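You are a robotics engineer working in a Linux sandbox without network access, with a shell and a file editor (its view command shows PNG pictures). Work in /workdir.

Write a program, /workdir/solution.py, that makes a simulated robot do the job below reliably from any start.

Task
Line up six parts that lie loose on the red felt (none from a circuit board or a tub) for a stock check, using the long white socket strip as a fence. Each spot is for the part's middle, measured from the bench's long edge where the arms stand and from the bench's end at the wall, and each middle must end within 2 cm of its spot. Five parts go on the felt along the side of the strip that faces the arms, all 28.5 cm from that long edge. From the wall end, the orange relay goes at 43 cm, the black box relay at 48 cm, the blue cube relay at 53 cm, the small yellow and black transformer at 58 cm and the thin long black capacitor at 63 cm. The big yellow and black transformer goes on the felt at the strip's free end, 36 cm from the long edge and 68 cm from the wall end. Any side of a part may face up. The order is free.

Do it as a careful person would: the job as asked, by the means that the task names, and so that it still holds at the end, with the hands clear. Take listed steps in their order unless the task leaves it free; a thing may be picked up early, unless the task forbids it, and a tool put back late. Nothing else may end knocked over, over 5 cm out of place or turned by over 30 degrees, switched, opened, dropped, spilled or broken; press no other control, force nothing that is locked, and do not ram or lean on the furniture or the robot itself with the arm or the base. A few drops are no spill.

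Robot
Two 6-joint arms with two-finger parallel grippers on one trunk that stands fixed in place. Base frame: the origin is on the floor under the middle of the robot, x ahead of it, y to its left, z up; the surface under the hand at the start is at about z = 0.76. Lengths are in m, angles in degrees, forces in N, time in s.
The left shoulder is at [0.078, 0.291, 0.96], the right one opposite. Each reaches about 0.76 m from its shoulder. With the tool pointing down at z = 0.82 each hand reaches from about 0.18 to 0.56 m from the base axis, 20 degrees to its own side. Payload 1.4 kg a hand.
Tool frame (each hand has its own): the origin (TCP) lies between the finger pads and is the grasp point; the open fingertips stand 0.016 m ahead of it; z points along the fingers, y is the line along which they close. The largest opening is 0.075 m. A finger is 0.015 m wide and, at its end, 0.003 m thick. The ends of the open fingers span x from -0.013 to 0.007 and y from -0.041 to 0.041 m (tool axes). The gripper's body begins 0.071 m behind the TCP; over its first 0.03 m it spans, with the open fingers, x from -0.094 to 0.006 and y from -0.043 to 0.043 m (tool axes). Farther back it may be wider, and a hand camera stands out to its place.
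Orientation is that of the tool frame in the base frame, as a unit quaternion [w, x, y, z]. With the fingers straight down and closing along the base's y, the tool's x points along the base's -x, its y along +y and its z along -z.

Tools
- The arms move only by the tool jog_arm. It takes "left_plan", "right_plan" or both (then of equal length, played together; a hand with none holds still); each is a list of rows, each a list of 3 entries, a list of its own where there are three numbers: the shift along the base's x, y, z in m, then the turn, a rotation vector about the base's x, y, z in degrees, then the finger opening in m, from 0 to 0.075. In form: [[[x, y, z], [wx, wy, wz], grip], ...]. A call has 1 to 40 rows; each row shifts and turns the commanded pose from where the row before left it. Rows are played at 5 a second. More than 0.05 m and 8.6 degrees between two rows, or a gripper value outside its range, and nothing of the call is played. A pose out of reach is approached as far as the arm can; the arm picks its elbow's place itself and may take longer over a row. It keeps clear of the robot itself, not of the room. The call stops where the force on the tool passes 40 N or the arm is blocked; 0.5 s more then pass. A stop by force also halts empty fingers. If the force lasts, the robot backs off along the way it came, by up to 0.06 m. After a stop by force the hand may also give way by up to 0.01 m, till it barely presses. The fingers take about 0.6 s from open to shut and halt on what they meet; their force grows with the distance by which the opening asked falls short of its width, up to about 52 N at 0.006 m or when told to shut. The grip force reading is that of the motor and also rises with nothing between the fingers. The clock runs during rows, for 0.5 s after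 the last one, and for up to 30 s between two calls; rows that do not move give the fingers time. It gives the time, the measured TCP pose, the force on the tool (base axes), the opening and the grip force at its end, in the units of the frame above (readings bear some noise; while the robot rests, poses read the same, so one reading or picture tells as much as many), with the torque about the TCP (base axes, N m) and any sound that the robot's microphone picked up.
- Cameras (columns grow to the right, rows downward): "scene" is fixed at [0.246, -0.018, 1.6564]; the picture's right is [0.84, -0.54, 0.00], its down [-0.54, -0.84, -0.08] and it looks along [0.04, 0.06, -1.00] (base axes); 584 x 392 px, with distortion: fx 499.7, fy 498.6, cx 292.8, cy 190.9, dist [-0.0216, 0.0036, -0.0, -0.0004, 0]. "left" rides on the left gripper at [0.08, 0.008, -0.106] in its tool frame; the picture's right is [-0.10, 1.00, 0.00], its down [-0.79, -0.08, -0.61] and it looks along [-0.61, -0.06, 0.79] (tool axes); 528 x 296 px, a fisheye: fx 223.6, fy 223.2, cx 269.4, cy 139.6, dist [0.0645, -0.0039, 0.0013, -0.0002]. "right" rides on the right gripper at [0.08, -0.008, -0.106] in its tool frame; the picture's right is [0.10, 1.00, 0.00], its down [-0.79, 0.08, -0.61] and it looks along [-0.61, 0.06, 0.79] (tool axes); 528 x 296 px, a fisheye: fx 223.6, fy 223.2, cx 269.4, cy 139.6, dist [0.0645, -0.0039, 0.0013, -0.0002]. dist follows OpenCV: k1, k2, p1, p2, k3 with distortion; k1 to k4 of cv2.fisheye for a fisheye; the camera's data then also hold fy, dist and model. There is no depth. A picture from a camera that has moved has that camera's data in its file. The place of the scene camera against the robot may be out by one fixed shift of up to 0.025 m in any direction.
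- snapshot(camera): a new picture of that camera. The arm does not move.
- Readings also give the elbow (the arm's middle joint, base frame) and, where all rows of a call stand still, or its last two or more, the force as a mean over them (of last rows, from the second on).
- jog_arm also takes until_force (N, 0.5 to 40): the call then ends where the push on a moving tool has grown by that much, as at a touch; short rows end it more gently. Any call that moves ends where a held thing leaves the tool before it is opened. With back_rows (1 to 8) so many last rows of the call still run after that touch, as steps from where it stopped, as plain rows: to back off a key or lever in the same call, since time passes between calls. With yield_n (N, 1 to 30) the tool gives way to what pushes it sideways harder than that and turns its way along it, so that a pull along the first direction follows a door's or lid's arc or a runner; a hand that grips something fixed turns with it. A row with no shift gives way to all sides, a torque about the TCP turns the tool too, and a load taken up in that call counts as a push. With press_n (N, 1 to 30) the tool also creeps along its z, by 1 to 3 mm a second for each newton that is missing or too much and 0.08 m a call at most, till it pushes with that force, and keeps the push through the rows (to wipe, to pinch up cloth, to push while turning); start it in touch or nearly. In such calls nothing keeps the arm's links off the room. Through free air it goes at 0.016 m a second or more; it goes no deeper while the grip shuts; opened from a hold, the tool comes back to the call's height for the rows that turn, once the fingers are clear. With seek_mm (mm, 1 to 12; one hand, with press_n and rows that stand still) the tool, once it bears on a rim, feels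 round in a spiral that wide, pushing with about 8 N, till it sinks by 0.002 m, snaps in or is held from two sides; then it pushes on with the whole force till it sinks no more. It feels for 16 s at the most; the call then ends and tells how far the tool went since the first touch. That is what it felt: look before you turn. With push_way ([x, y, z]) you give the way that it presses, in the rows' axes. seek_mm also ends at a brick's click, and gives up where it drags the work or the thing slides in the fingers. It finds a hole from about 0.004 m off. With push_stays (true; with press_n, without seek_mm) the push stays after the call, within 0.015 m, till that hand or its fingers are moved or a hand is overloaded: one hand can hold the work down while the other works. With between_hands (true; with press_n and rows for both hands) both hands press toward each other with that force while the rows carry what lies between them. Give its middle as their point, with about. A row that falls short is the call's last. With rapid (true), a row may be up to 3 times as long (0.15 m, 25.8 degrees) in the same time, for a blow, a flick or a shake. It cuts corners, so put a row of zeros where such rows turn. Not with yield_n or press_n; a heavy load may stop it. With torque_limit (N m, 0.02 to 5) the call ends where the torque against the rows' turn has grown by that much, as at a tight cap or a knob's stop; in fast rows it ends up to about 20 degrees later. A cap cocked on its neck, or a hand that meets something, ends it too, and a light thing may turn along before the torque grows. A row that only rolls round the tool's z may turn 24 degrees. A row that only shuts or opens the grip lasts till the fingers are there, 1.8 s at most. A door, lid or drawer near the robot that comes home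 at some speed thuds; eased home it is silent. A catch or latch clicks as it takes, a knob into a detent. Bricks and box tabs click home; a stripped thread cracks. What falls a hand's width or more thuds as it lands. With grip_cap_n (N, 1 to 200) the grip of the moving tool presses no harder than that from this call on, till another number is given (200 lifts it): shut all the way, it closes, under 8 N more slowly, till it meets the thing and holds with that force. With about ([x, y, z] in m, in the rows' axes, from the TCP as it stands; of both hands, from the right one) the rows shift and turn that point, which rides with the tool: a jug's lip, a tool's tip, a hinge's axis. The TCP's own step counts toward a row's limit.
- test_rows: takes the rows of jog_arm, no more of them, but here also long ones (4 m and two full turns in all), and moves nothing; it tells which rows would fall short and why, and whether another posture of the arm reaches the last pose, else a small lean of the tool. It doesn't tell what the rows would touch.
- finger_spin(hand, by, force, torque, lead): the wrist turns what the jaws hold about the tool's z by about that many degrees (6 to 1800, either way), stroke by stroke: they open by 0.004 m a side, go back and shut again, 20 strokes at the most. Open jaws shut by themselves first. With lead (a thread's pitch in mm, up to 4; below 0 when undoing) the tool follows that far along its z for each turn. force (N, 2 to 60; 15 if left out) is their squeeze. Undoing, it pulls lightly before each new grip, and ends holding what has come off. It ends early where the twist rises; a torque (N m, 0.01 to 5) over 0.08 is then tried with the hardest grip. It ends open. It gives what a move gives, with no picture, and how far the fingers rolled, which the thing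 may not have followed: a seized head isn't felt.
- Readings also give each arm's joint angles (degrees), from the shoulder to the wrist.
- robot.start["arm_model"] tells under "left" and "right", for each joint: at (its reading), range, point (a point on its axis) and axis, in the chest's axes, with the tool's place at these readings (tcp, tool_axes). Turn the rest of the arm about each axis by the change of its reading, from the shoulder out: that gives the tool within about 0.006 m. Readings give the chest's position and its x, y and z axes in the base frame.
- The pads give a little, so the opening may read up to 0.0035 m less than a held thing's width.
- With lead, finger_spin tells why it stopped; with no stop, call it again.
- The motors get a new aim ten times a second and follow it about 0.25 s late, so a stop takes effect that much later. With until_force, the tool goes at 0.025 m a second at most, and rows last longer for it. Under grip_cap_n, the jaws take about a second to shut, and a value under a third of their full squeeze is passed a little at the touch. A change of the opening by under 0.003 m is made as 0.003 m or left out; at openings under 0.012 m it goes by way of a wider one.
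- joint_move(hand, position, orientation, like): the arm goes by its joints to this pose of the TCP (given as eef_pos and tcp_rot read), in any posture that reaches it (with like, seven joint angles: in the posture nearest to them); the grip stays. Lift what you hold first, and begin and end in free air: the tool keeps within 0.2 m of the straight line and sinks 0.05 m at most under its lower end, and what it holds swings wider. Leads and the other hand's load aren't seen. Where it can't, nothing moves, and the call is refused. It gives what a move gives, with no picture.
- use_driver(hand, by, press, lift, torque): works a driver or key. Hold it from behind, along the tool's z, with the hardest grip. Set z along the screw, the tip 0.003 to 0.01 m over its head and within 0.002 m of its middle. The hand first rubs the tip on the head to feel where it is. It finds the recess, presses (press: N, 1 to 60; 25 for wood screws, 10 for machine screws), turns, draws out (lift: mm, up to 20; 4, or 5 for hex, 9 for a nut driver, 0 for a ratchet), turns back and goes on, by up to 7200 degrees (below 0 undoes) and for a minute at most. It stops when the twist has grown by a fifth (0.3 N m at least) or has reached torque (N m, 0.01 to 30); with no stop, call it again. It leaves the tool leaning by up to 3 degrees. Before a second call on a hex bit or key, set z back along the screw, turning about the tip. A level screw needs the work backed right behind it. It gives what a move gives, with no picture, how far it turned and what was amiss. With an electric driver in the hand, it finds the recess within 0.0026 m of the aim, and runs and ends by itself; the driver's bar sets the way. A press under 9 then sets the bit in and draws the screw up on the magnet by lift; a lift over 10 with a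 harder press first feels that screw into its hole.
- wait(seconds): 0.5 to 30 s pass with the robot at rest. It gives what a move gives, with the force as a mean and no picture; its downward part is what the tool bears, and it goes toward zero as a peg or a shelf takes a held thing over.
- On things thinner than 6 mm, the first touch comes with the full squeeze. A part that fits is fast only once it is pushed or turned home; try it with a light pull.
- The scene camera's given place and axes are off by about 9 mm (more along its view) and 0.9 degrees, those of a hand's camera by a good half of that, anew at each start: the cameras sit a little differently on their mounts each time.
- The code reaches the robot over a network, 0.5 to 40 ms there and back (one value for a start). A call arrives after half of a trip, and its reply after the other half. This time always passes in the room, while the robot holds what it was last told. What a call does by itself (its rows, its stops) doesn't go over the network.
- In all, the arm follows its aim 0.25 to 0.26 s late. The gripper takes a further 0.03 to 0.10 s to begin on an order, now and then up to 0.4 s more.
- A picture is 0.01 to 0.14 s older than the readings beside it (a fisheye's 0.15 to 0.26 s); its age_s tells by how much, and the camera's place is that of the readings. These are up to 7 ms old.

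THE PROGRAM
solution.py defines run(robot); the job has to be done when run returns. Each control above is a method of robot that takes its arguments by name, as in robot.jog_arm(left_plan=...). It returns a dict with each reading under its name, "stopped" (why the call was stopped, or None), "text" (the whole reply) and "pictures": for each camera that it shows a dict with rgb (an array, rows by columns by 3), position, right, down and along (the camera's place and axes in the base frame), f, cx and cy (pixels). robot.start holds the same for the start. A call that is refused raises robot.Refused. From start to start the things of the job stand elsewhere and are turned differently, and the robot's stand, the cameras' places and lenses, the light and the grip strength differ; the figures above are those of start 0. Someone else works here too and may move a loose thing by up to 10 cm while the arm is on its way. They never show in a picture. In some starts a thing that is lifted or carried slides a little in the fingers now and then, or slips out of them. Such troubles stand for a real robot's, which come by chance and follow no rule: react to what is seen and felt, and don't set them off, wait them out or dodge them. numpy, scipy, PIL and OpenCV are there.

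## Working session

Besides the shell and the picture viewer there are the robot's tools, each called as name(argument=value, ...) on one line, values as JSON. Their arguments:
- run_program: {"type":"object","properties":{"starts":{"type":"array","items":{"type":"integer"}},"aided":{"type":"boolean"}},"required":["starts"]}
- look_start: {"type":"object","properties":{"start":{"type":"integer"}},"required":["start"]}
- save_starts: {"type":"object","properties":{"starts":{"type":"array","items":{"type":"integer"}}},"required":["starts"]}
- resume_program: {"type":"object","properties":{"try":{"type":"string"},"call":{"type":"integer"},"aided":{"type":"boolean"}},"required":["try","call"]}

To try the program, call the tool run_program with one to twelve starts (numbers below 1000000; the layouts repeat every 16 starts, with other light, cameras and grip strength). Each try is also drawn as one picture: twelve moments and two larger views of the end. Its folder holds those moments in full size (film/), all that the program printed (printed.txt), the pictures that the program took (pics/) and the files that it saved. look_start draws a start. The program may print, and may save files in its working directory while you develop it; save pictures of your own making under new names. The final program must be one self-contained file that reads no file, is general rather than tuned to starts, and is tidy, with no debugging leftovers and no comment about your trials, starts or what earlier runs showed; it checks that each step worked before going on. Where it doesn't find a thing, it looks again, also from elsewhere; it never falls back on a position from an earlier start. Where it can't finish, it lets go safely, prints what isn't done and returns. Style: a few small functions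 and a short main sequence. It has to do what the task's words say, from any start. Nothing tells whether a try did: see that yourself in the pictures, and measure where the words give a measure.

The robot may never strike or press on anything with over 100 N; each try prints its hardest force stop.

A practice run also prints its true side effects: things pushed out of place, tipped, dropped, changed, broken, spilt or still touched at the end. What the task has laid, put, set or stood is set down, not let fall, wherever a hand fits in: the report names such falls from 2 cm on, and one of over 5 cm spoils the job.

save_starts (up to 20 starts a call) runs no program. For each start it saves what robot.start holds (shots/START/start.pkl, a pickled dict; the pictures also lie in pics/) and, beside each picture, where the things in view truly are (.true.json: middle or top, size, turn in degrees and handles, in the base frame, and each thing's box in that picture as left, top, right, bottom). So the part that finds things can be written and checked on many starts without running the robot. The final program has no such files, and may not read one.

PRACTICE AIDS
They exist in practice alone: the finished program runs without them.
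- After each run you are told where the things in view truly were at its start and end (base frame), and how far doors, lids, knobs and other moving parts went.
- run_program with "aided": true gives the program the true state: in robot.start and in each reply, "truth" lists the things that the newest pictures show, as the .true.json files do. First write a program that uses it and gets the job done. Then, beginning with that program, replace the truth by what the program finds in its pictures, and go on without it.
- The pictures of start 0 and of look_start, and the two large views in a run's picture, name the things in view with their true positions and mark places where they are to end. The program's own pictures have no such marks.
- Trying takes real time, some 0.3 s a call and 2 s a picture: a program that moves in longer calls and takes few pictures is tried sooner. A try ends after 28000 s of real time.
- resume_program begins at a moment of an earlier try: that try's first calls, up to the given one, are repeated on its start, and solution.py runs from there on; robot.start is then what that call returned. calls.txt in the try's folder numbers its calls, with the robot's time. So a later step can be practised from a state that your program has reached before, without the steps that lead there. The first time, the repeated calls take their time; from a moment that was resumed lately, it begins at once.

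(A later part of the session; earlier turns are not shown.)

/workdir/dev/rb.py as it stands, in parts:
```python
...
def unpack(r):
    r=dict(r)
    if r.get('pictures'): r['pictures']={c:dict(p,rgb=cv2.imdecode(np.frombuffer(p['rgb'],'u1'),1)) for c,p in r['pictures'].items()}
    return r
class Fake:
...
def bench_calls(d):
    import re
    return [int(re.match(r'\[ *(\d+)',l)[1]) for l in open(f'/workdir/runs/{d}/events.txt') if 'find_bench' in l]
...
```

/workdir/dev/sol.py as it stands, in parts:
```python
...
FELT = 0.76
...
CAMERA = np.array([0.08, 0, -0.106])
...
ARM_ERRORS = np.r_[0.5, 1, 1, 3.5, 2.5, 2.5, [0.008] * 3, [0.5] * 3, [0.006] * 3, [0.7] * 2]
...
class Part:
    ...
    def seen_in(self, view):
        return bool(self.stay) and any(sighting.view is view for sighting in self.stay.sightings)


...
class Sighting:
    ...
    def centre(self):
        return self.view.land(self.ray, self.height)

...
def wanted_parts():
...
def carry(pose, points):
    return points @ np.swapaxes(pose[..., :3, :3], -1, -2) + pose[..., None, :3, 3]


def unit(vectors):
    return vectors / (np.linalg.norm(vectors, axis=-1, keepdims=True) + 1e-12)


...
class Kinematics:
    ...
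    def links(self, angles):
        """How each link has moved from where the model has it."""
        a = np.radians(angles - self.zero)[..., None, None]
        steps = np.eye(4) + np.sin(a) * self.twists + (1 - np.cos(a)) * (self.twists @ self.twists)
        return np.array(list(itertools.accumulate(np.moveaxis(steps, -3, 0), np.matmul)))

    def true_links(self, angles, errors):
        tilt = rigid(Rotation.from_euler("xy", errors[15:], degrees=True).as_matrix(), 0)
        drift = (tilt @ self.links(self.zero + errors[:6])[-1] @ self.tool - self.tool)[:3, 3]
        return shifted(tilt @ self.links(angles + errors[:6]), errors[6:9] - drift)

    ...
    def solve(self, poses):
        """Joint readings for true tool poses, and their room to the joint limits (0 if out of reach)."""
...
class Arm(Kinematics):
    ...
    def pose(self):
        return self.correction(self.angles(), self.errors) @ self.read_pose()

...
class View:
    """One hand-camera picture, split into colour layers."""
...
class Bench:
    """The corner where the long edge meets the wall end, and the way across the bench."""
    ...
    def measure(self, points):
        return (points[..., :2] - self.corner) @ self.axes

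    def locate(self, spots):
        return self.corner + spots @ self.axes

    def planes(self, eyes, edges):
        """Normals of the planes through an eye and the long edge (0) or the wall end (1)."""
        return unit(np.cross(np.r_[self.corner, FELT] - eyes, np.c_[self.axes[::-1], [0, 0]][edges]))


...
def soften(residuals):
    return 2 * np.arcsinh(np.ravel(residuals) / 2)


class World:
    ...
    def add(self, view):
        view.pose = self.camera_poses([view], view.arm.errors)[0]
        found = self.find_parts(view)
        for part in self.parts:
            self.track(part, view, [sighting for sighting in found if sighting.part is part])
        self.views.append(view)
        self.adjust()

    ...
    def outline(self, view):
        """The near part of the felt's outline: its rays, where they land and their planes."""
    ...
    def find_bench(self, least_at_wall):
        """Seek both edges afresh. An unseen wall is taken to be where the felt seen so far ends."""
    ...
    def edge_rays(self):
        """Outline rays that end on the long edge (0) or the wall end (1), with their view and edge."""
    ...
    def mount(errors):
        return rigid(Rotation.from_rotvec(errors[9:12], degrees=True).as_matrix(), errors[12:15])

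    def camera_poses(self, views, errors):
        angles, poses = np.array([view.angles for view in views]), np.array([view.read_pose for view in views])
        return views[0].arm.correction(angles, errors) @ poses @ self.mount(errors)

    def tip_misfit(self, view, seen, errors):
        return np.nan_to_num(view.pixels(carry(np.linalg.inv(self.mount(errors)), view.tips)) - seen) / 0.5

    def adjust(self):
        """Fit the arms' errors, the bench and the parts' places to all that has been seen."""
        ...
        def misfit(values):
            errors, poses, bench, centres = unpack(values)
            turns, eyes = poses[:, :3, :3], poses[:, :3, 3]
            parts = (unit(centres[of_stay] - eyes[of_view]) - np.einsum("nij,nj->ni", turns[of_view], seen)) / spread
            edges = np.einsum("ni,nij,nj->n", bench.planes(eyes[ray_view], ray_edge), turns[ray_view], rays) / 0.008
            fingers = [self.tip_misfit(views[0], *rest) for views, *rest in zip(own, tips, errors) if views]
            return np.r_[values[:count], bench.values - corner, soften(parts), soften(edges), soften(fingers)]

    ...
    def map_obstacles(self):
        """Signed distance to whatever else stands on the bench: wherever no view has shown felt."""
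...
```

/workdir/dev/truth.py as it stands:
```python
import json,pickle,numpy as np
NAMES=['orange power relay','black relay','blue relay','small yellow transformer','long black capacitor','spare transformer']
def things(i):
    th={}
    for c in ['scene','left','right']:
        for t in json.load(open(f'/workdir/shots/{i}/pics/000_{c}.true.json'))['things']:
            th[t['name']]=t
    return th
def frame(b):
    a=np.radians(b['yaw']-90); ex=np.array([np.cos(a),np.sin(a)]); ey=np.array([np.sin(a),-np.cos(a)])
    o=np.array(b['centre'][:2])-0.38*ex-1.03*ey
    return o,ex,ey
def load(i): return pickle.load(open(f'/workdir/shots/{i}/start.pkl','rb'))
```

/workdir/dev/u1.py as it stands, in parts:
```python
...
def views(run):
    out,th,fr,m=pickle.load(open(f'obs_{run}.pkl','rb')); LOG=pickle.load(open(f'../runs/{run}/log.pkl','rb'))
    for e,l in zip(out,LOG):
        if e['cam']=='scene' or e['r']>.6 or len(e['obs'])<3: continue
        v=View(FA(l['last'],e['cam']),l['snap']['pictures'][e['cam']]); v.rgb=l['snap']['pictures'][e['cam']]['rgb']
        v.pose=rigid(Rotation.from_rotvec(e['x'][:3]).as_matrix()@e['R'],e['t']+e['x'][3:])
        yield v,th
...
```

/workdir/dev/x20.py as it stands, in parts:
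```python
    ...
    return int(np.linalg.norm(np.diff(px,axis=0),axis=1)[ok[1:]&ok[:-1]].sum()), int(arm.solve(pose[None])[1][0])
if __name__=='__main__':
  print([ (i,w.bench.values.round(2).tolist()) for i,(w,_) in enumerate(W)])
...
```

View /workdir/dev/t.png

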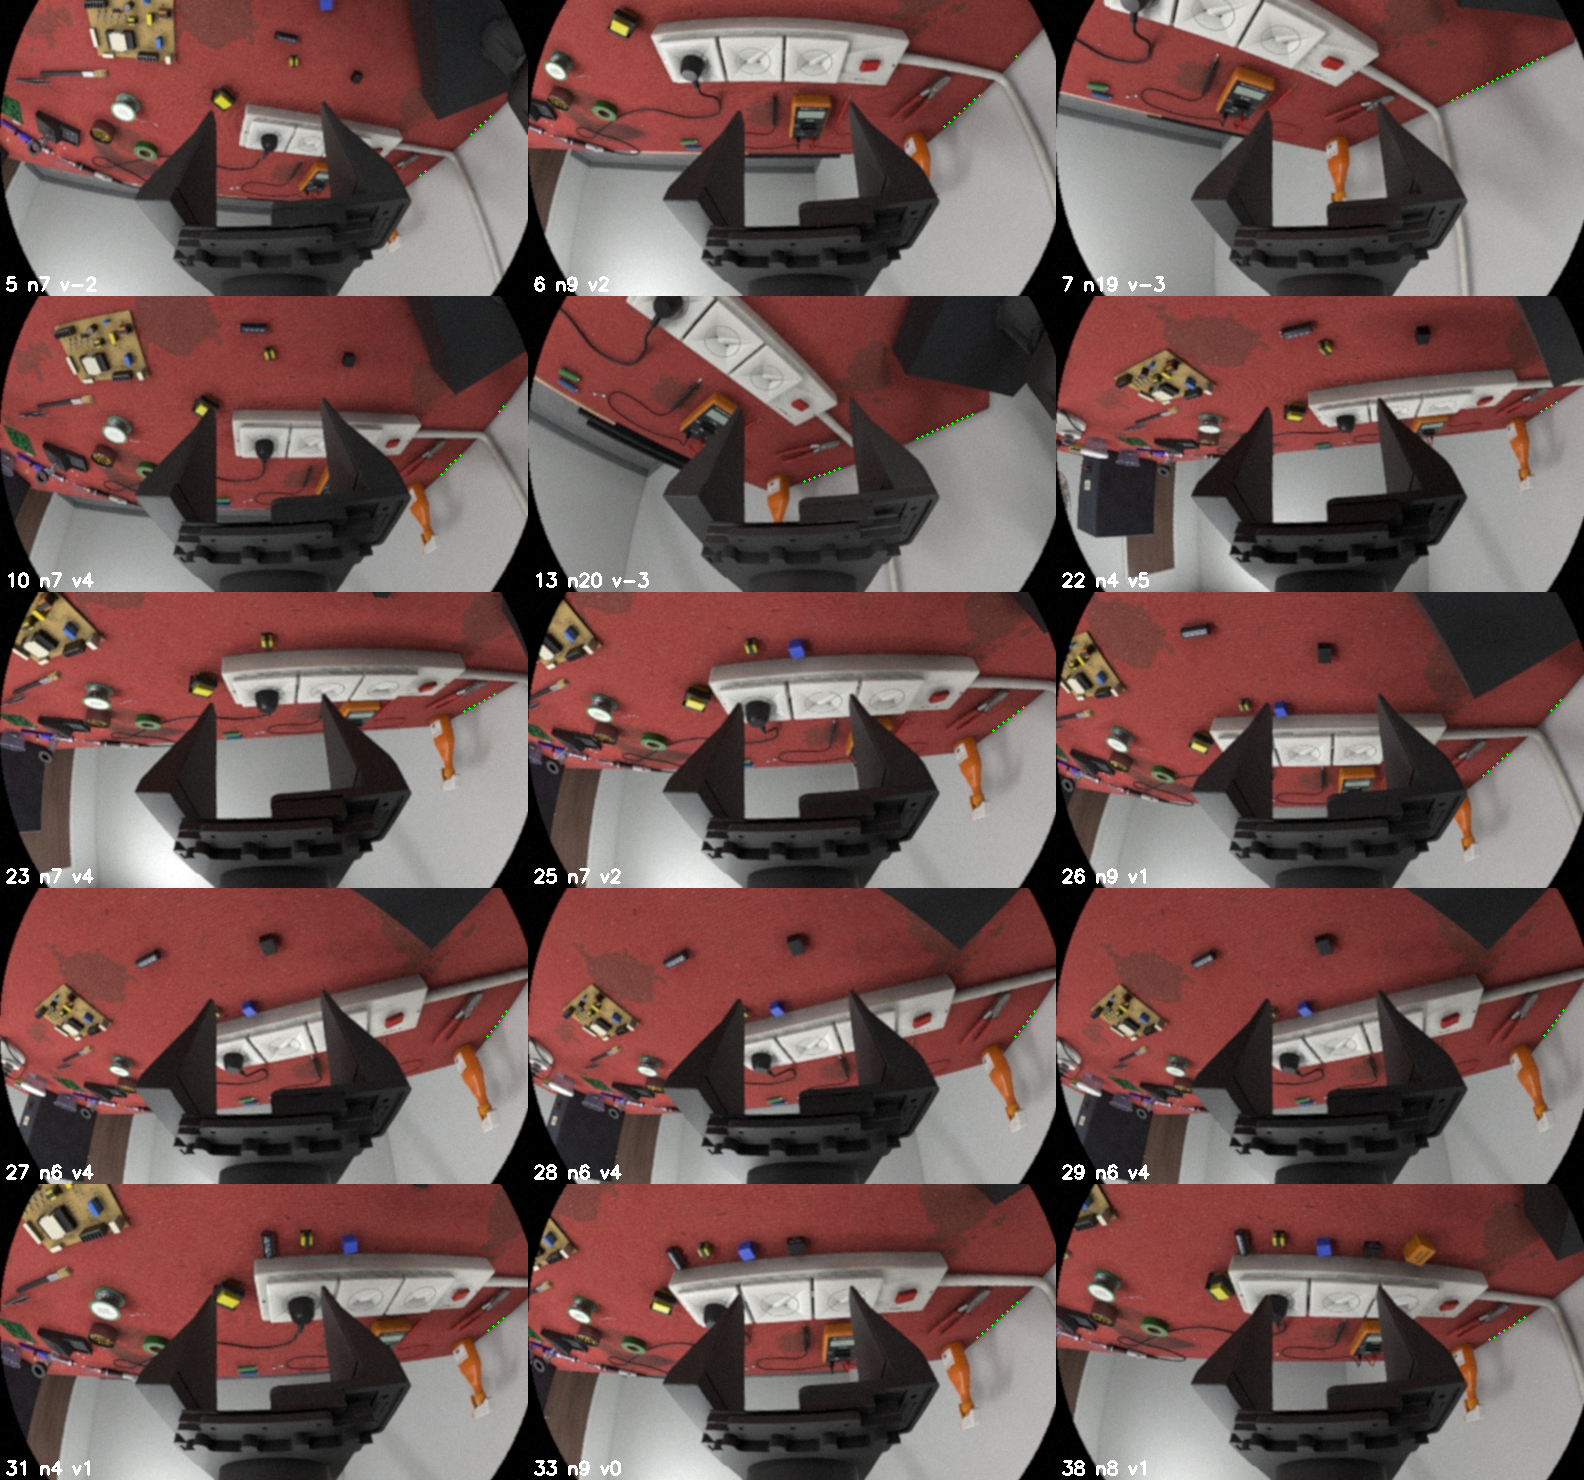

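```bash
cd /workdir/dev; export OMP_NUM_THREADS=1; mkdir -p wc; cat > mkwc.py <<'EOF'
# cache stripped worlds with per-sighting truth
from rb import *
from truth import things
import sys,os
for d in sys.argv[1:]:
    n=int(d.split('start')[1])%16
    o,ex,ey=frame(things(n)['repair bench']); B=Bench(*o,np.degrees(np.arctan2(ex[1],ex[0])))
    benches=bench_calls(d)
    start,log=pickle.load(open(f'/workdir/runs/{d}/log.pkl','rb'))
    rob=Fake(unpack(start)); w=World([Arm(rob,'left'),Arm(rob,'right')],wanted_parts()); last=start
    th={t['name']:t for t in things(n).values()}
    for k,(nm,kw,r) in enumerate(log):
        for t in r.get('truth') or []: th[t['name']]=t
        if nm=='snapshot':
            arm=w.arms[kw['camera']=='right']; arm.reading=last; pic=unpack(r)['pictures'][arm.side]
            v=View(arm,pic); w.add(v); v.call=k+1
            for p,nn in zip(w.parts,NAMES):
                if p.seen_in(v): p.stay.sightings[-1].true=np.array(th[nn]['centre'])
            if k+1 in benches: w.find_bench(0)
            if k+1==benches[-1]: w.map_obstacles(); w.survey=len(w.views)
        else: last=r
    for v in w.views: v.layers=None
    for a in w.arms: a.robot=None; a.reading=None
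    w.true=B; w.room=None
    pickle.dump(w,open(f'wc/{d}.pkl','wb')); print(d,len(w.views),flush=True)
EOF
(python mkwc.py 017_start56 017_start55 017_start57 009_start40 009_start33 009_start34 009_start36 009_start37 010_start42 010_start43 > a.txt 2>&1 &  python mkwc.py 017_start2008 017_start61 017_start62 009_start38 009_start46 009_start47 010_start52 007_start7 007_start8 008_start8 008_start15 > b.txt 2>&1; wait); cat a.txt b.txt
```

```text
Still running in the background as job /tmp/bash_jobs.1000/7365ea5886fb (pid 7608).
```

```bash
cd /workdir/dev; export OMP_NUM_THREADS=1; cat a.txt b.txt | tr '\n' ' '; cat > wc.py <<'EOF'
from rb import *
import glob,os,copy
def loadw(d,upto=None):
    w=pickle.load(open(f'wc/{d}.pkl','rb'))
    if upto is not None:
        n=w.survey if upto=='survey' else upto
        w.views=w.views[:n]
        for s in w.stays: s.sightings=[x for x in s.sightings if any(x.view is v for v in w.views)]
    return w
ALL=sorted(os.path.basename(f)[:-4] for f in glob.glob('wc/*.pkl'))
def uverr(w):
    E=[w.bench.measure(s.centre)-w.true.measure(s.sightings[-1].true) for s in w.stays if len(s.sightings)>=2]
    return np.median(E,0)*1000
def truefit(w,show=False):
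    """fit arm errors with parts and bench at the truth; residuals per view"""
    S=[x for s in w.stays for x in s.sightings if np.linalg.norm((x.true-s.centre)[:2])<0.03]
    ov=np.array([w.views.index(s.view) for s in S]); seen=np.array([s.ray for s in S]); C=np.array([np.r_[s.true[:2],s.height] for s in S])
    spread=np.array([np.hypot(0.003,0.0008/s.distance) for s in S])[:,None]
    rays,rv,re=w.edge_rays()
    def poses(x):
        e=x.reshape(2,-1)*ARM_ERRORS; P=np.zeros((len(w.views),4,4))
        for a,ee in zip(w.arms,e): P[[v.arm is a for v in w.views]]=w.camera_poses([v for v in w.views if v.arm is a],ee)
        return P
    def parts(x):
        P=poses(x); T,E=P[:,:3,:3],P[:,:3,3]
        return (unit(C-E[ov])-np.einsum('nij,nj->ni',T[ov],seen)), np.einsum('ni,nij,nj->n',w.true.planes(E[rv],re),T[rv],rays)
    def f(x):
        p,e=parts(x); return np.r_[x,soften(p/spread),soften(e/0.008)]
    x=least_squares(f,np.ravel([a.errors/ARM_ERRORS for a in w.arms]),x_scale='jac').x
    p,e=parts(x)
    return x,p,e,ov,rv,re,poses(x),rays
EOF
cat > x23.py <<'EOF'
from wc import *
for d in ALL:
    w=loadw(d); full=uverr(w); x,p,e,ov,rv,re,P,rays=truefit(w)
    w2=loadw(d,'survey'); w2.adjust(); w2.adjust()
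    wall=[np.degrees(np.median(e[(rv==k)&(re==1)])) for k in range(len(w.views)) if ((rv==k)&(re==1)).sum()>4]
    lng=[np.degrees(np.median(e[(rv==k)&(re==0)])) for k in range(len(w.views)) if ((rv==k)&(re==0)).sum()>4]
    print(d.ljust(14),'survey',uverr(w2).round(1),'full',full.round(1),'| part rms deg %.2f wall mean %.2f sd %.2f long mean %.2f sd %.2f'%(np.degrees(np.sqrt((p**2).sum(1).mean()/2)),np.mean(wall),np.std(wall),np.mean(lng),np.std(lng)),'tilt L',(x[15:17]*0.7).round(2),'R',(x[32:34]*0.7).round(2),'chi',(x**2).sum().round())
EOF
python x23.py
```

```text
017_start56 57 017_start55 40 017_start57 34 009_start40 40 009_start33 36 009_start34 38 009_start36 39 009_start37 34 010_start42 37 010_start43 34 017_start2008 43 017_start61 42 017_start62 34 009_start38 34 009_start46 38 009_start47 37 010_start52 37 007_start7 41 007_start8 12 008_start8 30 008_start15 24 007_start7     survey [-0.9 -1.2] full [-0.6 -4.7] | part rms deg 0.19 wall mean 0.04 sd 0.13 long mean -0.04 sd 0.13 tilt L [ 0.55 -0.7 ] R [ 0.15 -0.62] chi 20.0
007_start8     survey [ 0.9 -8.2] full [ 0.9 -8.1] | part rms deg 0.09 wall mean 0.01 sd 0.06 long mean -0.00 sd 0.11 tilt L [-0.49 -0.09] R [0. 0.] chi 5.0
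008_start15    survey [2.  2.9] full [0.7 7.4] | part rms deg 0.17 wall mean -0.00 sd 0.07 long mean 0.03 sd 0.10 tilt L [ 0.3  -1.19] R [ 0.32 -0.84] chi 21.0
008_start8     survey [-2.5 -6.4] full [-1.6  1.9] | part rms deg 0.16 wall mean -0.02 sd 0.09 long mean -0.04 sd 0.06 tilt L [-0.26 -0.46] R [ 0.1  -0.78] chi 13.0
009_start33    survey [-1. -5.] full [-0.8 -1.6] | part rms deg 0.18 wall mean 0.16 sd 0.55 long mean -0.05 sd 0.05 tilt L [ 0.58 -0.69] R [0.28 0.14] chi 18.0
009_start34    survey [ 1.1 -0.9] full [ 1.5 -0.7] | part rms deg 0.16 wall mean 0.07 sd 0.28 long mean 0.02 sd 0.08 tilt L [ 0.2  -0.85] R [ 0.34 -0.65] chi 15.0
009_start36    survey [ 0.8 -0.6] full [2.1 0.1] | part rms deg 0.21 wall mean 0.03 sd 0.11 long mean 0.01 sd 0.10 tilt L [ 0.78 -0.4 ] R [ 0.37 -0.6 ] chi 18.0
009_start37    survey [-0.7  1.6] full [1.  2.4] | part rms deg 0.20 wall mean 0.04 sd 0.12 long mean -0.02 sd 0.07 tilt L [ 0.08 -0.56] R [-0.24 -0.61] chi 15.0
009_start38    survey [-0.  -1.6] full [-0.   1.2] | part rms deg 0.16 wall mean 0.09 sd 0.37 long mean 0.00 sd 0.07 tilt L [ 0.24 -0.55] R [ 0.13 -0.74] chi 15.0
009_start40    survey [-2.5 -7.7] full [-1.9 -3.5] | part rms deg 0.18 wall mean 0.04 sd 0.11 long mean -0.04 sd 0.07 tilt L [-0.52  0.19] R [ 0.18 -0.42] chi 13.0
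009_start46    survey [0.1 1.7] full [-1.   3.9] | part rms deg 0.20 wall mean 0.02 sd 0.10 long mean -0.05 sd 0.11 tilt L [ 0.37 -1.24] R [ 0.22 -0.51] chi 17.0
009_start47    survey [0.3 2.7] full [-0.3  2.5] | part rms deg 0.17 wall mean 0.01 sd 0.09 long mean -0.03 sd 0.17 tilt L [ 0.48 -1.18] R [ 0.42 -0.9 ] chi 26.0
010_start42    survey [-1.4 -6.5] full [ 0.1 -0.3] | part rms deg 0.19 wall mean 0.01 sd 0.11 long mean -0.02 sd 0.08 tilt L [ 0.46 -0.47] R [ 0.15 -0.06] chi 8.0
010_start43    survey [-0.3 -0.9] full [0.9 0.1] | part rms deg 0.18 wall mean 0.03 sd 0.08 long mean 0.01 sd 0.08 tilt L [ 0.52 -1.08] R [-0.08 -0.26] chi 22.0
010_start52    survey [ 0.8 -0. ] full [2.2 3.6] | part rms deg 0.21 wall mean 0.02 sd 0.10 long mean 0.02 sd 0.09 tilt L [ 0.65 -0.82] R [ 0.46 -0.5 ] chi 19.0
017_start2008  survey [-2.9 -1.4] full [ 2.8 10.8] | part rms deg 0.20 wall mean 0.04 sd 0.10 long mean -0.03 sd 0.09 tilt L [-0.28 -0.18] R [ 0.2 -0.9] chi 13.0
017_start55    survey [-0.   0.4] full [ 0.8 -3.6] | part rms deg 0.21 wall mean 0.02 sd 0.11 long mean -0.03 sd 0.09 tilt L [ 0.12 -1.09] R [ 0.27 -0.92] chi 21.0
017_start56    survey [ -4.2 -15.8] full [2.7 9.2] | part rms deg 0.18 wall mean 0.04 sd 0.08 long mean -0.04 sd 0.07 tilt L [-0.18 -0.24] R [ 0.27 -0.72] chi 17.0
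017_start57    survey [-0.3  0.6] full [0.4 2.6] | part rms deg 0.17 wall mean 0.05 sd 0.10 long mean 0.00 sd 0.11 tilt L [ 0.55 -0.47] R [ 0.44 -0.32] chi 16.0
017_start61    survey [-1.7 -2.7] full [-0.2 -0.3] | part rms deg 0.18 wall mean 0.01 sd 0.10 long mean -0.05 sd 0.09 tilt L [ 0.69 -1.22] R [ 0.27 -1.07] chi 27.0
017_start62    survey [ 1.7 -0.9] full [0.  3.1] | part rms deg 0.17 wall mean 0.01 sd 0.09 long mean -0.08 sd 0.12 tilt L [ 0.27 -1.11] R [ 0.11 -0.67] chi 17.0
```

```bash
cd /workdir/dev; export OMP_NUM_THREADS=1; cat > x24.py <<'EOF'
# pooled fit with gravity sag terms, truth fixed
from wc import *
import sys
from scipy.sparse import lil_matrix
def levers(arm,angles):
    L=arm.links(angles); ax=np.einsum('jnab,jb->jna',L[...,:3,:3],arm.axes); pt=np.einsum('jnab,jb->jna',L[...,:3,:],np.c_[arm.points,np.ones(6)])
    tool=L[-1]@arm.tool; body=carry(tool,np.array([[0,0,-0.1]]))[:,0]; cam=carry(tool,CAMERA[None])[:,0]
    t=lambda j,P:np.einsum('na,na->n',ax[j],np.cross(P-pt[j],[0,0,-1]))
    B=np.zeros((len(angles),6,8))
    for k,(j,P) in enumerate([(1,pt[2]),(1,pt[3]),(1,body),(2,pt[3]),(2,body),(3,body),(4,body),(5,cam)]): B[:,j,k]=t(j,P)
    return B
class Run:
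    def __init__(s,d):
        s.d=d; w=s.w=loadw(d)
        S=[x for st in w.stays for x in st.sightings if np.linalg.norm((x.true-st.centre)[:2])<0.03]
        s.ov=np.array([w.views.index(x.view) for x in S]); s.seen=np.array([x.ray for x in S]); s.C=np.array([np.r_[x.true[:2],x.height] for x in S])
        s.spread=np.array([np.hypot(0.003,0.0008/x.distance) for x in S])[:,None]
        s.rays,s.rv,s.re=w.edge_rays()
        s.own=[np.array([v.arm is a for v in w.views]) for a in w.arms]
        s.A=np.array([v.angles for v in w.views]); s.R=np.array([v.read_pose for v in w.views])
        s.B=[levers(a,s.A[o]) for a,o in zip(w.arms,s.own)]; s.B0=[levers(a,a.zero[None]) for a in w.arms]
        s.Linv=[np.linalg.inv(a.links(s.A[o])[-1]) for a,o in zip(w.arms,s.own)]
    def poses(s,x,c,scale):
        P=np.zeros((len(s.A),4,4))
        for a,o,B,B0,Li,e in zip(s.w.arms,s.own,s.B,s.B0,s.Linv,x.reshape(2,-1)*scale):
            e=e.copy(); e[:6]+=B0[0]@c
            P[o]=a.true_links(s.A[o]+(B-B0)@c,e)[-1]@Li@s.R[o]@World.mount(e)
        return P
    def res(s,x,c,scale):
        P=s.poses(x,c,scale); T,E=P[:,:3,:3],P[:,:3,3]
        p=unit(s.C-E[s.ov])-np.einsum('nij,nj->ni',T[s.ov],s.seen); e=np.einsum('ni,nij,nj->n',s.w.true.planes(E[s.rv],s.re),T[s.rv],s.rays)
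        return np.r_[x,soften(p/s.spread),soften(e/0.008)]
if __name__=='__main__':
  for d in ALL:
    if d in('007_start8',): continue
    r=Run(d); x0=np.ravel([a.errors/ARM_ERRORS for a in r.w.arms]); out=[]
    nt=ARM_ERRORS*np.r_[np.ones(15),0,0]
    a=least_squares(r.res,x0,args=(np.zeros(8),ARM_ERRORS),x_scale='jac')
    b=least_squares(r.res,x0,args=(np.zeros(8),nt),x_scale='jac')
    f=lambda z,sc:np.r_[z[34:]/5,r.res(z[:34],z[34:],sc)]
    c=least_squares(f,np.r_[b.x,np.zeros(8)],args=(nt,),x_scale='jac')
    e=least_squares(f,np.r_[a.x,np.zeros(8)],args=(ARM_ERRORS,),x_scale='jac')
    print(d.ljust(14),'tilt %.0f none %.0f sag %.0f both %.0f'%(2*a.cost,2*b.cost,2*c.cost,2*e.cost),c.x[34:].round(1),(e.x[[15,16,32,33]]*.7).round(1),flush=True)
EOF
python x24.py
```

```text
007_start7     tilt 237 none 269 sag 237 both 219 [ 3.7 -0.8 -0.6  0.1  1.4  1.8  0.1  1. ] [ 0.4 -0.7  0.1 -0.4]
008_start15    tilt 89 none 117 sag 103 both 84 [ 4.6 -1.8  0.1 -0.3  1.2  2.2  4.1  0.9] [ 0.2 -1.2  0.2 -0.7]
008_start8     tilt 104 none 115 sag 106 both 95 [ 3.3  1.3 -2.6  2.6  1.9  2.7  3.8 -0.3] [-0.3 -0.2  0.1 -0.8]
009_start33    tilt 250 none 289 sag 265 both 230 [ 1.9 -0.7  1.1  1.6  0.5  2.1  4.4 -2. ] [ 0.7 -0.4  0.4  0.1]
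009_start34    tilt 212 none 250 sag 218 both 195 [ 6.5 -4.   0.5  0.9  1.3  1.5  1.  -1.5] [ 0.3 -0.6  0.4 -0.6]
009_start36    tilt 331 none 380 sag 342 both 295 [ 3.9 -0.5 -0.5  0.6  1.6  2.3 -0.5 -0.4] [ 1.  -0.1  0.3 -0.3]
009_start37    tilt 241 none 277 sag 234 both 213 [ 5.3 -2.5  0.4 -1.2  2.5  2.   0.5  2.9] [ 0.3 -0.1 -0.3 -0.5]
009_start38    tilt 247 none 275 sag 260 both 238 [ 3.3 -0.2 -1.2 -0.   0.9  2.2  3.7 -0.1] [ 0.3 -0.4  0.1 -0.7]
009_start40    tilt 148 none 170 sag 160 both 140 [ 1.6  1.  -2.2  1.7  1.3  3.8  8.   0.9] [-0.5  0.2  0.2 -0.4]
009_start46    tilt 236 none 305 sag 276 both 225 [1.4 0.2 0.6 3.4 1.9 1.4 0.6 1.2] [ 0.4 -1.1  0.2 -0.5]
009_start47    tilt 160 none 216 sag 181 both 144 [ 7.9 -1.8 -2.2 -0.6 -0.4  4.2 -1.   2.3] [ 0.4 -1.   0.3 -0.7]
010_start42    tilt 209 none 242 sag 215 both 191 [ 2.3 -1.7  1.4  1.5  1.  -0.9  5.8  0.7] [ 0.6 -0.1  0.1  0. ]
010_start43    tilt 184 none 246 sag 211 both 169 [ 4.3 -1.8  0.4  0.5  1.8  2.4  1.  -2.1] [ 0.5 -0.9 -0.2 -0.1]
010_start52    tilt 240 none 300 sag 257 both 198 [ 4.7 -0.5 -1.   0.7  1.5  2.4 -0.5  1.4] [ 0.9 -0.2  0.4 -0.1]
017_start2008  tilt 188 none 201 sag 180 both 171 [ 4.5 -3.1  0.5 -2.2  3.6 -0.3  6.7  1.7] [-0.2 -0.   0.2 -0.9]
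017_start55    tilt 245 none 293 sag 245 both 217 [ 5.8  0.2 -3.2  2.1  1.9  2.3  0.7  1.6] [ 0.  -1.1  0.2 -0.5]
017_start56    tilt 208 none 218 sag 196 both 189 [ 4.6  0.1 -3.1  0.4  2.9  3.3  4.9  0.2] [-0.2 -0.1  0.2 -0.7]
017_start57    tilt 162 none 204 sag 191 both 155 [ 3.8 -2.   0.2  1.1  0.5  1.2 -2.  -2.2] [ 0.6 -0.4  0.4 -0.3]
017_start61    tilt 265 none 477 sag 428 both 253 [ 4.   1.1 -2.5  1.8  1.   1.   4.3 -2. ] [ 0.6 -1.2  0.3 -1. ]
017_start62    tilt 149 none 198 sag 167 both 137 [ 5.8 -1.8 -0.5  2.4  0.8  2.2  0.8  1.4] [ 0.3 -0.9  0.1 -0.5]
```

```bash
cd /workdir/dev; export OMP_NUM_THREADS=1; cat > x25.py <<'EOF'
# per-run extras, one at a time, on top of sag
from x24 import *
C0=np.array([4,-1,-0.7,0.8,1.4,1.9,2.3,0.2])
def rescale(r,k):
    a=np.arccos(r[:,2])[:,None]; d=unit(r[:,:2]); a=a*(1+k[:,None]); return np.c_[d*np.sin(a),np.cos(a)]
class Run2(Run):
    def __init__(s,d):
        super().__init__(d); s.side=s.own[1].astype(int)
        w=s.w
        # last direction of motion per joint
        st,log=pickle.load(open(f'/workdir/runs/{d}/log.pkl','rb')); s.dir=np.zeros((len(w.views),6))
        for k,v in enumerate(w.views):
            H=np.array([np.array(r[f'{v.arm.side}_joint angles'])[v.arm.joints] for r in [st]+[x[2] for x in log[:v.call]] if f'{v.arm.side}_joint angles' in r])
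            for j in range(6):
                dd=H[-1,j]-H[:,j]; dd=dd[np.abs(dd)>1]; s.dir[k,j]=np.sign(dd[-1]) if len(dd) else 0
    def res2(s,x,c=C0,foc=np.zeros(2),back=np.zeros(6),bias=np.zeros(2),gain=np.zeros(12),hb=np.zeros(1),wo=np.zeros(2),scale=ARM_ERRORS):
        A=s.A; s.A=A+s.dir*back+(A-np.array([a.zero for a in s.w.arms])[s.side])*gain.reshape(2,6)[s.side]
        P=s.poses(x,c,scale); s.A=A
        T,E=P[:,:3,:3],P[:,:3,3]
        p=unit(s.C+np.r_[0,0,hb]-E[s.ov])-np.einsum('nij,nj->ni',T[s.ov],rescale(s.seen,foc[s.side[s.ov]]))
        B=Bench(*s.w.true.locate(wo),s.w.true.values[2])
        e=np.einsum('ni,nij,nj->n',B.planes(E[s.rv],s.re),T[s.rv],rescale(s.rays,foc[s.side[s.rv]]))+bias[s.re]
        return np.r_[x,soften(p/s.spread),soften(e/0.008)]
if __name__=='__main__':
  for d in ALL[int(sys.argv[1])::2]:
    if d in('007_start8',): continue
    r=Run2(d); x0=np.ravel([a.errors/ARM_ERRORS for a in r.w.arms])
    a=least_squares(r.res2,x0,x_scale='jac'); txt=f'{d:14} {2*a.cost:.0f}'
    for name,n,sd,u in (('foc',2,0.01,100),('back',6,0.2,10),('bias',2,0.003,1000),('gain',12,0.01,100),('hb',1,0.003,1000),('wo',2,0.01,1000)):
        b=least_squares(lambda z:np.r_[z[34:],r.res2(z[:34],**{name:z[34:]*sd})],np.r_[a.x,np.zeros(n)],x_scale='jac')
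        txt+=f' | {name} {2*(b.cost-a.cost):.0f} '+(str((b.x[34:]*sd*u).round(1)) if n<7 else '')
    print(txt,flush=True)
EOF
python x25.py 0 > a.txt & python x25.py 1 > b.txt; wait; sort a.txt b.txt
```

```text
007_start7     222 | foc -1 [0.4 0.2] | back -55 [-0.9 -0.1  0.2 -0.  -0.7  0.3] | bias -39 [ 5.3 -2.9] | gain -13  | hb -45 [3.1] | wo -35 [2.5 4.2]
008_start15    85 | foc -3 [ 0.4 -0.5] | back -15 [-0.9 -0.9 -0.3 -0.2 -0.6  0. ] | bias -1 [-0.1  1.5] | gain -7  | hb -0 [-0.6] | wo -1 [-0.  -3.5]
008_start8     96 | foc -1 [-0.1  0.4] | back -21 [-1.   0.1  0.3 -0.  -0.   0.2] | bias -6 [3.8 0.5] | gain -5  | hb -11 [3.1] | wo -8 [2.1 0.7]
009_start33    230 | foc -4 [0.4 0.4] | back -22 [-1.  -0.4 -0.2  0.  -0.2  0.1] | bias -21 [ 3.1 -2.3] | gain -10  | hb -23 [2.7] | wo -22 [1.7 2.7]
009_start34    196 | foc -2 [0.2 0.3] | back -42 [-1.1  0.   0.1 -0.  -0.2 -0.4] | bias -5 [-0.8 -2.7] | gain -15  | hb -4 [1.1] | wo -3 [-0.2  3.3]
009_start36    298 | foc -3 [0.3 0.3] | back -37 [-1.1 -0.5 -0.  -0.1 -0.2 -0.6] | bias -10 [ 0.6 -3.9] | gain -30  | hb -19 [2.7] | wo -6 [0.3 6.2]
009_start37    213 | foc -3 [0.4 0.1] | back -23 [-1.  -0.2  0.   0.  -0.2  0.5] | bias -28 [ 3.8 -3.3] | gain -15  | hb -29 [3.1] | wo -32 [2.1 5.2]
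009_start38    242 | foc -1 [ 0.2 -0.2] | back -21 [-0.9  0.1  0.2 -0.2 -0.1  0.2] | bias -9 [ 2.  -2.3] | gain -18  | hb -6 [1.5] | wo -11 [1.2 1.9]
009_start40    144 | foc -2 [0.2 0.6] | back -23 [-1.   0.1  0.1 -0.1  0.5  0.5] | bias -17 [ 5.3 -1.4] | gain -13  | hb -20 [3.3] | wo -15 [2.5 4.7]
009_start46    230 | foc -5 [0.6 0.4] | back -16 [-0.7 -0.2  0.1  0.1 -0.4  0.3] | bias -20 [ 4.6 -0.5] | gain -7  | hb -22 [2.7] | wo -21 [ 3.7 -0. ]
009_start47    146 | foc -5 [ 0.8 -0.2] | back -27 [-1.2 -0.4 -0.3  0.  -0.4 -0.1] | bias -4 [ 2.5 -0.1] | gain -14  | hb -8 [2.3] | wo -6 [2.4 0.7]
010_start42    192 | foc -1 [ 0.2 -0.1] | back -22 [-0.9 -0.1 -0.1 -0.4 -0.6 -0.5] | bias -19 [ 3.1 -2.3] | gain -4  | hb -23 [2.8] | wo -21 [1.7 2.6]
010_start43    169 | foc -1 [0.2 0.1] | back -30 [-1.2 -0.1 -0.   0.1 -0.1 -0.1] | bias -6 [ 1.3 -2.5] | gain -9  | hb -15 [2.3] | wo -5 [0.8 2.9]
010_start52    204 | foc -1 [ 0.3 -0.2] | back -37 [-1.1 -0.4 -0.1 -0.  -0.4 -1.1] | bias -5 [ 0.2 -3.2] | gain -19  | hb -9 [1.9] | wo -3 [0.2 4.4]
017_start2008  174 | foc -1 [ 0.2 -0.2] | back -36 [-1.2 -0.4 -0.3  0.1 -0.2  0.4] | bias -11 [ 3.8 -1.3] | gain -5  | hb -16 [2.7] | wo -12 [1.8 4.5]
017_start55    217 | foc -3 [-0.5  0.4] | back -58 [-1.3 -0.1  0.  -0.1 -0.6  0.2] | bias -21 [ 4.1 -2.9] | gain -7  | hb -31 [3.] | wo -19 [1.9 5. ]
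017_start56    192 | foc -6 [0.5 0.3] | back -28 [-0.8 -0.5 -0.3 -0.3 -0.3  0.2] | bias -18 [ 4.2 -2.3] | gain -12  | hb -19 [2.9] | wo -16 [2.1 5.5]
017_start57    161 | foc -0 [-0.   0.2] | back -44 [-1.1 -0.2  0.  -0.1 -0.9 -0.6] | bias -5 [ 0.9 -3.1] | gain -12  | hb -16 [2.7] | wo -3 [0.7 1.2]
017_start61    266 | foc -2 [0.  0.4] | back -41 [-1.1 -0.2 -0.  -0.2 -0.   0.2] | bias -43 [ 6.  -2.3] | gain -17  | hb -32 [3.3] | wo -35 [2.6 2.3]
017_start62    137 | foc -3 [0.5 0.1] | back -16 [-0.9 -0.5 -0.2  0.  -0.3 -0.1] | bias -5 [ 2.8 -0.7] | gain -6  | hb -8 [2.4] | wo -5 [2.4 0.9]
```

```bash
cd /workdir/dev; export OMP_NUM_THREADS=1; cat > x26.py <<'EOF'
from x25 import *
from scipy.optimize._numdiff import approx_derivative
R=[Run2(d) for d in ALL if d!='007_start8']
X0=[np.ravel([a.errors/ARM_ERRORS for a in r.w.arms]) for r in R]
SP=dict(c=(8,10),foc=(2,0.02),back=(6,0.5),bias=(2,0.01),hb=(1,0.01),wo=(2,0.02))
def pooled(names,fixed={}):
    sizes=[SP[n][0] for n in names]; sd=np.concatenate([[SP[n][1]]*SP[n][0] for n in names]); g=np.zeros(len(sd)); X=[x.copy() for x in X0]
    kw=lambda g:{**fixed,**dict(zip(names,np.split(g*sd,np.cumsum(sizes)[:-1])))}
    for it in range(7):
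        H=np.eye(len(g)); b=-g.copy(); keep=[]; tot=0
        for r,x in zip(R,X):
            f=lambda z:r.res2(z[:34],**kw(z[34:])); z=np.r_[x,g]; y=f(z); J=approx_derivative(f,z,method='2-point',f0=y,abs_step=1e-5); tot+=y@y
            A,Bm=J[:,:34],J[:,34:]; Ai=np.linalg.inv(A.T@A); H+=Bm.T@Bm-Bm.T@A@Ai@A.T@Bm; b-=Bm.T@y-Bm.T@A@Ai@A.T@y; keep.append((Ai,A,Bm,y))
        dg=np.linalg.solve(H,b); g+=dg
        for x,(Ai,A,Bm,y) in zip(X,keep): x-=Ai@A.T@(y+Bm@dg)
    print(names,'chi %.0f'%tot); s=np.sqrt(np.diag(np.linalg.inv(H)))
    for n in names: print('   ',n,np.round(kw(g)[n],4),'+-',np.round(kw(s)[n],4))
    return np.array(X).reshape(-1,2,17)*ARM_ERRORS*np.r_[[1]*6,[1000]*3,[1]*3,[1000]*3,1,1]
np.set_printoptions(precision=4)
if sys.argv[1]=='0':
    pooled(['c']); pooled(['c','back','hb']); pooled(['c','back','wo']); 
else:
    pooled(['c','back','bias']); E=pooled(['c','back','hb','wo','bias','foc']); np.set_printoptions(precision=1); print(E.mean(0)); print(E.std(0)); print(E[:,:,15:].reshape(-1,4))
EOF
python x26.py 0 > a.txt & python x26.py 1 > b.txt; wait; cat a.txt b.txt
```

```text
['c'] chi 3805
    c [ 3.1411 -1.4042  0.2979  2.6386 -0.7115  4.3976  3.7692 -0.6152] +- [0.7681 1.4031 1.2404 1.972  1.8176 1.5691 0.7292 3.14  ]
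['c', 'back', 'hb'] chi 2822
    c [ 1.9989 -0.8583  0.7961  1.6508 -0.9064  5.0662  4.699  -1.3004] +- [0.7723 1.3941 1.2332 1.9636 1.8099 1.5782 0.7979 3.1367]
    back [-0.112  -0.0259 -0.0083  0.0032 -0.0325 -0.0014] +- [0.0045 0.0055 0.0046 0.0053 0.0063 0.0119]
    hb [0.0029] +- [0.0001]
['c', 'back', 'wo'] chi 2978
    c [ 2.0254 -1.187   1.0655  4.1941 -2.361   6.8051  3.5948 -0.9081] +- [0.7783 1.3914 1.2271 1.9541 1.7994 1.5782 0.7971 3.1408]
    back [-0.1146 -0.0254 -0.0093  0.0062 -0.0322 -0.0156] +- [0.0046 0.0055 0.0046 0.0053 0.0063 0.012 ]
    wo [0.0017 0.0029] +- [0.0001 0.0006]
['c', 'back', 'bias'] chi 2926
    c [ 2.1857 -1.3416  1.0701  3.1686 -1.4714  5.4693  4.0802 -0.7399] +- [0.7738 1.3907 1.2302 1.9566 1.8039 1.5767 0.797  3.1441]
    back [-0.1165 -0.0254 -0.0073  0.0018 -0.0328 -0.0306] +- [0.0046 0.0055 0.0046 0.0053 0.0063 0.0121]
    bias [ 0.0036 -0.0028] +- [0.0002 0.0004]
['c', 'back', 'hb', 'wo', 'bias', 'foc'] chi 2769
    c [ 2.5957 -1.5108  1.0481  2.7734 -1.7464  6.0964  4.6712 -0.6767] +- [0.782  1.4284 1.2557 1.9914 1.8344 1.6081 0.8029 3.1415]
    back [-0.1145 -0.0259 -0.0087  0.0028 -0.0319 -0.0069] +- [0.0046 0.0056 0.0047 0.0053 0.0063 0.0123]
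    hb [0.0029] +- [0.0002]
    wo [ 0.0008 -0.0007] +- [0.0003 0.001 ]
    bias [-0.0006  0.0012] +- [0.0007 0.0008]
    foc [ 0.0011 -0.0011] +- [0.0008 0.001 ]
[[-0.1  0.2  0.1  0.7 -0.4  0.7  0.2 -1.1  0.7 -0.   0.1  0.  -0.5 -0.  -0.   0.2 -0.7]
 [-0.  -0.   0.1  0.9 -0.2  0.7  1.4 -2.2  0.2  0.1  0.   0.   0.4 -0.3 -2.8  0.1 -0.6]]
[[0.3 0.4 0.4 2.4 1.4 2.3 2.9 4.1 1.7 0.3 0.3 0.2 2.4 3.7 6.3 0.2 0.3]
 [0.4 0.2 0.3 2.6 1.2 2.  1.9 7.3 2.4 0.3 0.2 0.2 3.4 2.6 4.3 0.2 0.3]]
[[ 0.1 -0.4  0.1 -0.8]
 [ 0.  -1.1  0.1 -0.7]
 [-0.  -0.7 -0.1 -0.8]
 [ 0.4 -0.8  0.3  0. ]
 [-0.1 -0.9  0.3 -0.8]
 [ 0.6 -0.4  0.3 -0.7]
 [ 0.1 -0.3 -0.2 -0.8]
 [ 0.1 -0.5  0.1 -0.7]
 [-0.4 -0.2 -0.2 -0.5]
 [ 0.3 -1.1 -0.  -0.5]
 [ 0.1 -1.   0.2 -0.8]
 [ 0.4 -0.3  0.1 -0.1]
 [ 0.2 -1.1 -0.1 -0.4]
 [ 0.6 -0.7  0.4 -0.6]
 [-0.  -0.3 -0.2 -0.9]
 [-0.1 -0.9  0.1 -0.9]
 [-0.2 -0.4 -0.  -0.7]
 [ 0.3 -0.6  0.3 -0.2]
 [ 0.4 -1.1 -0.  -1. ]
 [ 0.  -1.  -0.1 -0.5]]
```

```bash
cd /workdir/dev; export OMP_NUM_THREADS=1; cat > x27.py <<'EOF'
# free fits with model variants
from x25 import *
C1=np.array([2.0,-0.86,0.8,1.65,-0.9,5.07,4.7,-1.3]); BACK=np.array([-0.112,-0.026,0,0,-0.03,0])
class Free(Run2):
    def __init__(s,d):
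        super().__init__(d); w=s.w
        s.st=[st for st in w.stays if st.sightings]; S=[x for st in s.st for x in st.sightings]
        s.os=np.repeat(np.arange(len(s.st)),[len(st.sightings) for st in s.st])
        s.ov=np.array([w.views.index(x.view) for x in S]); s.seen=np.array([x.ray for x in S]); s.T=np.array([x.true for x in S])
        s.spread=np.array([np.hypot(0.003,0.0008/x.distance) for x in S])[:,None]
        s.h=np.array([st.centre[2] for st in s.st])
        own=[[v for v in w.views if v.arm is a] for a in w.arms]; s.v0=[o[0] for o in own]
        s.tips=[np.ma.median(np.ma.masked_invalid([v.tip_pixels for v in o]),0).filled(np.nan) for o in own]
        F=[]
        for k,v in enumerate(w.views):
            rays,points,planes=w.outline(v); pl=unit(np.cross(np.r_[w.bench.locate(np.array([0.76,0])),FELT]-v.pose[:3,3],np.r_[w.bench.axes[1],0]))
            on=(np.abs(rays@(pl@v.pose[:3,:3]))<0.02)&(np.abs(planes@pl)>0.99)
            F.append(np.c_[rays[on],np.full(on.sum(),k)])
        F=np.concatenate(F); s.br,s.bv=F[:,:3],F[:,3].astype(int)
    def fit(s,n,c=np.zeros(8),back=np.zeros(6),drop=0,mean=np.zeros(17),scale=ARM_ERRORS,rear=False,esd=0.008,share=None):
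        w=s.w; ks=s.ov<n; ke=s.rv<n; kb=(s.bv<n)&rear
        A0=s.A; s.A=A0+s.dir*back
        def f(z):
            x=z[:34]+np.tile(mean/scale,2); P=s.poses(x,c,scale); T,E=P[:,:3,:3],P[:,:3,3]; B=Bench(*z[34:37]); C=np.c_[z[38:].reshape(-1,2),s.h]
            p=(unit(C[s.os[ks]]-E[s.ov[ks]])-np.einsum('nij,nj->ni',T[s.ov[ks]],s.seen[ks]))/s.spread[ks]
            Eu=E+(0,0,drop)
            e=np.einsum('ni,nij,nj->n',B.planes(Eu[s.rv[ke]],s.re[ke]),T[s.rv[ke]],s.rays[ke])/esd
            B2=Bench(*B.locate(np.array([z[37],0])),z[36])
            b=np.einsum('ni,nij,nj->n',B2.planes(E[s.bv[kb]],np.zeros(kb.sum(),int)),T[s.bv[kb]],s.br[kb])/esd
            fi=[w.tip_misfit(v,t,ee) for v,t,ee in zip(s.v0,s.tips,x.reshape(2,-1)*scale)]
            sh=(x[15:17]-x[32:34])*scale[15:]/share if share else []
            return np.r_[z[:34],(z[34:]-z0[34:]),soften(p),soften(e),soften(b),soften(fi),sh]
        z0=np.r_[np.ravel([(a.errors-mean)/scale for a in w.arms]),w.bench.values,0.76,np.ravel([st.centre[:2] for st in s.st])]
        r=least_squares(f,z0,x_scale='jac',ftol=1e-5); z=r.x; s.A=A0
        B=Bench(*z[34:37]); C=z[38:].reshape(-1,2)
        E=[B.measure(C[k])-w.true.measure(s.T[ks&(s.os==k)][-1]) for k in range(len(s.st)) if (ks&(s.os==k)).sum()>=2]
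        g=np.zeros(len(z)); B1=lambda z:Bench(*z[34:37]).measure(z[38:40])[1]
        g=np.array([(B1(z+1e-6*e)-B1(z))/1e-6 for e in np.eye(len(z))]); sd=np.sqrt(g@np.linalg.solve(r.jac.T@r.jac,g))
        return np.r_[np.median(E,0),sd]*1000
M=np.r_[np.zeros(15),0.15,-0.65]; S2=np.r_[ARM_ERRORS[:15],0.35,0.35]
V=dict(base={},drop=dict(drop=0.003),tilt=dict(mean=M,scale=S2),back=dict(back=BACK),sag=dict(c=C1),rear=dict(rear=True),
       dt=dict(drop=0.003,mean=M,scale=S2),dtb=dict(drop=0.003,mean=M,scale=S2,back=BACK),all=dict(drop=0.003,mean=M,scale=S2,back=BACK,c=C1),allrear=dict(drop=0.003,mean=M,scale=S2,back=BACK,c=C1,rear=True))
if __name__=='__main__':
    R=[Free(d) for d in ALL if d!='007_start8']; L8=[int(r.d.split('start')[1])%16==8 for r in R]
    print([len(r.br) for r in R])
    for name in list(V)[int(sys.argv[1])::2]:
        for when in ('survey','full'):
            E=np.array([r.fit(r.w.survey if when=='survey' else 999,**V[name]) for r in R])
            print(f'{name:8}{when:7}','mean',E.mean(0).round(1),'sd',E[:,:2].std(0).round(1),'max',np.abs(E).max(0).round(1),'L8 v',E[L8,1].round(1),flush=True)
EOF
python x27.py 0 > a.txt & python x27.py 1 > b.txt; wait; cat a.txt b.txt
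```

```text
[346, 349, 288, 538, 535, 567, 528, 471, 439, 547, 495, 542, 461, 525, 555, 361, 696, 432, 540, 495]
base    survey  mean [-0.6 -2.   5.3] sd [1.5 4.1] max [ 4. 15.  8.] L8 v [ -6.3  -7.2  -1.  -15. ]
base    full    mean [0.4 1.7 3.4] sd [1.3 3.9] max [ 2.8 10.8  6.4] L8 v [ 1.9 -3.5 10.8  9.2]
tilt    survey  mean [-0.8 -2.4  4.8] sd [1.5 3.9] max [ 4.2 13.8  7. ] L8 v [ -6.2  -7.   -2.8 -13.8]
tilt    full    mean [0.2 1.  3.2] sd [1.3 3.2] max [2.5 7.2 5.9] L8 v [ 1.  -4.2  7.2  6.1]
sag     survey  mean [-1.5 -4.6  5.3] sd [1.2 3.6] max [ 4.2 15.3  8. ] L8 v [ -6.9  -7.7  -1.7 -15.3]
sag     full    mean [-1.1 -1.   3.4] sd [1.2 2.9] max [3.4 7.3 6.3] L8 v [-1.8 -7.3  3.2  2.7]
dt      survey  mean [0.4 2.8 4.8] sd [1.4 3.5] max [3.2 8.5 7.1] L8 v [ 1.7  0.7  4.7 -7.6]
dt      full    mean [1.6 6.1 3.2] sd [1.2 4. ] max [ 3.9 15.6  6.1] L8 v [12.3  5.1 15.6 13.3]
all     survey  mean [-0.7  0.5  4.8] sd [0.6 3.1] max [1.8 8.1 7. ] L8 v [ 0.6 -2.2  3.6 -8.1]
all     full    mean [-0.2  2.6  3.2] sd [0.9 2.5] max [1.8 8.4 5.9] L8 v [ 5.7 -3.2  8.4  3.2]
[346, 349, 288, 538, 535, 567, 528, 471, 439, 547, 495, 542, 461, 525, 555, 361, 696, 432, 540, 495]
drop    survey  mean [0.6 3.5 5.4] sd [1.4 3.4] max [3.4 7.9 8.2] L8 v [ 2.9  1.8  7.9 -7.4]
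drop    full    mean [1.8 6.8 3.4] sd [1.2 4.9] max [ 4.1 19.3  6.6] L8 v [14.3  6.6 19.3 16.5]
back    survey  mean [-0.9 -2.8  5.3] sd [1.  4.7] max [ 2.8 18.   7.9] L8 v [ -6.9 -12.3  -2.4 -18. ]
back    full    mean [-0.1  0.5  3.4] sd [1.4 3.8] max [2.8 9.8 6.3] L8 v [-2.  -9.3  9.8  4.5]
rear    survey  mean [-0.5  1.5  3.1] sd [1.2 1.8] max [3.2 4.5 4.4] L8 v [ 3.4  2.3  3.5 -1.2]
rear    full    mean [0.4 3.  2.2] sd [1.2 2.6] max [2.9 9.1 4.1] L8 v [5.5 6.1 9.1 7.6]
dtb     survey  mean [0.1 2.9 4.8] sd [0.9 3.4] max [1.9 8.3 7. ] L8 v [ 1.3 -1.6  4.5 -7.5]
dtb     full    mean [1.1 5.1 3.2] sd [1.1 3.3] max [ 3.7 14.7  6. ] L8 v [ 8.9  0.3 14.7  9.1]
allrear survey  mean [-0.6  4.2  3. ] sd [0.6 1.6] max [1.5 6.9 4.3] L8 v [6.4 6.2 6.4 3.7]
allrear full    mean [-0.3  4.8  2.2] sd [0.8 1.8] max [1.5 8.2 4. ] L8 v [7.4 6.5 8.2 6.7]
```

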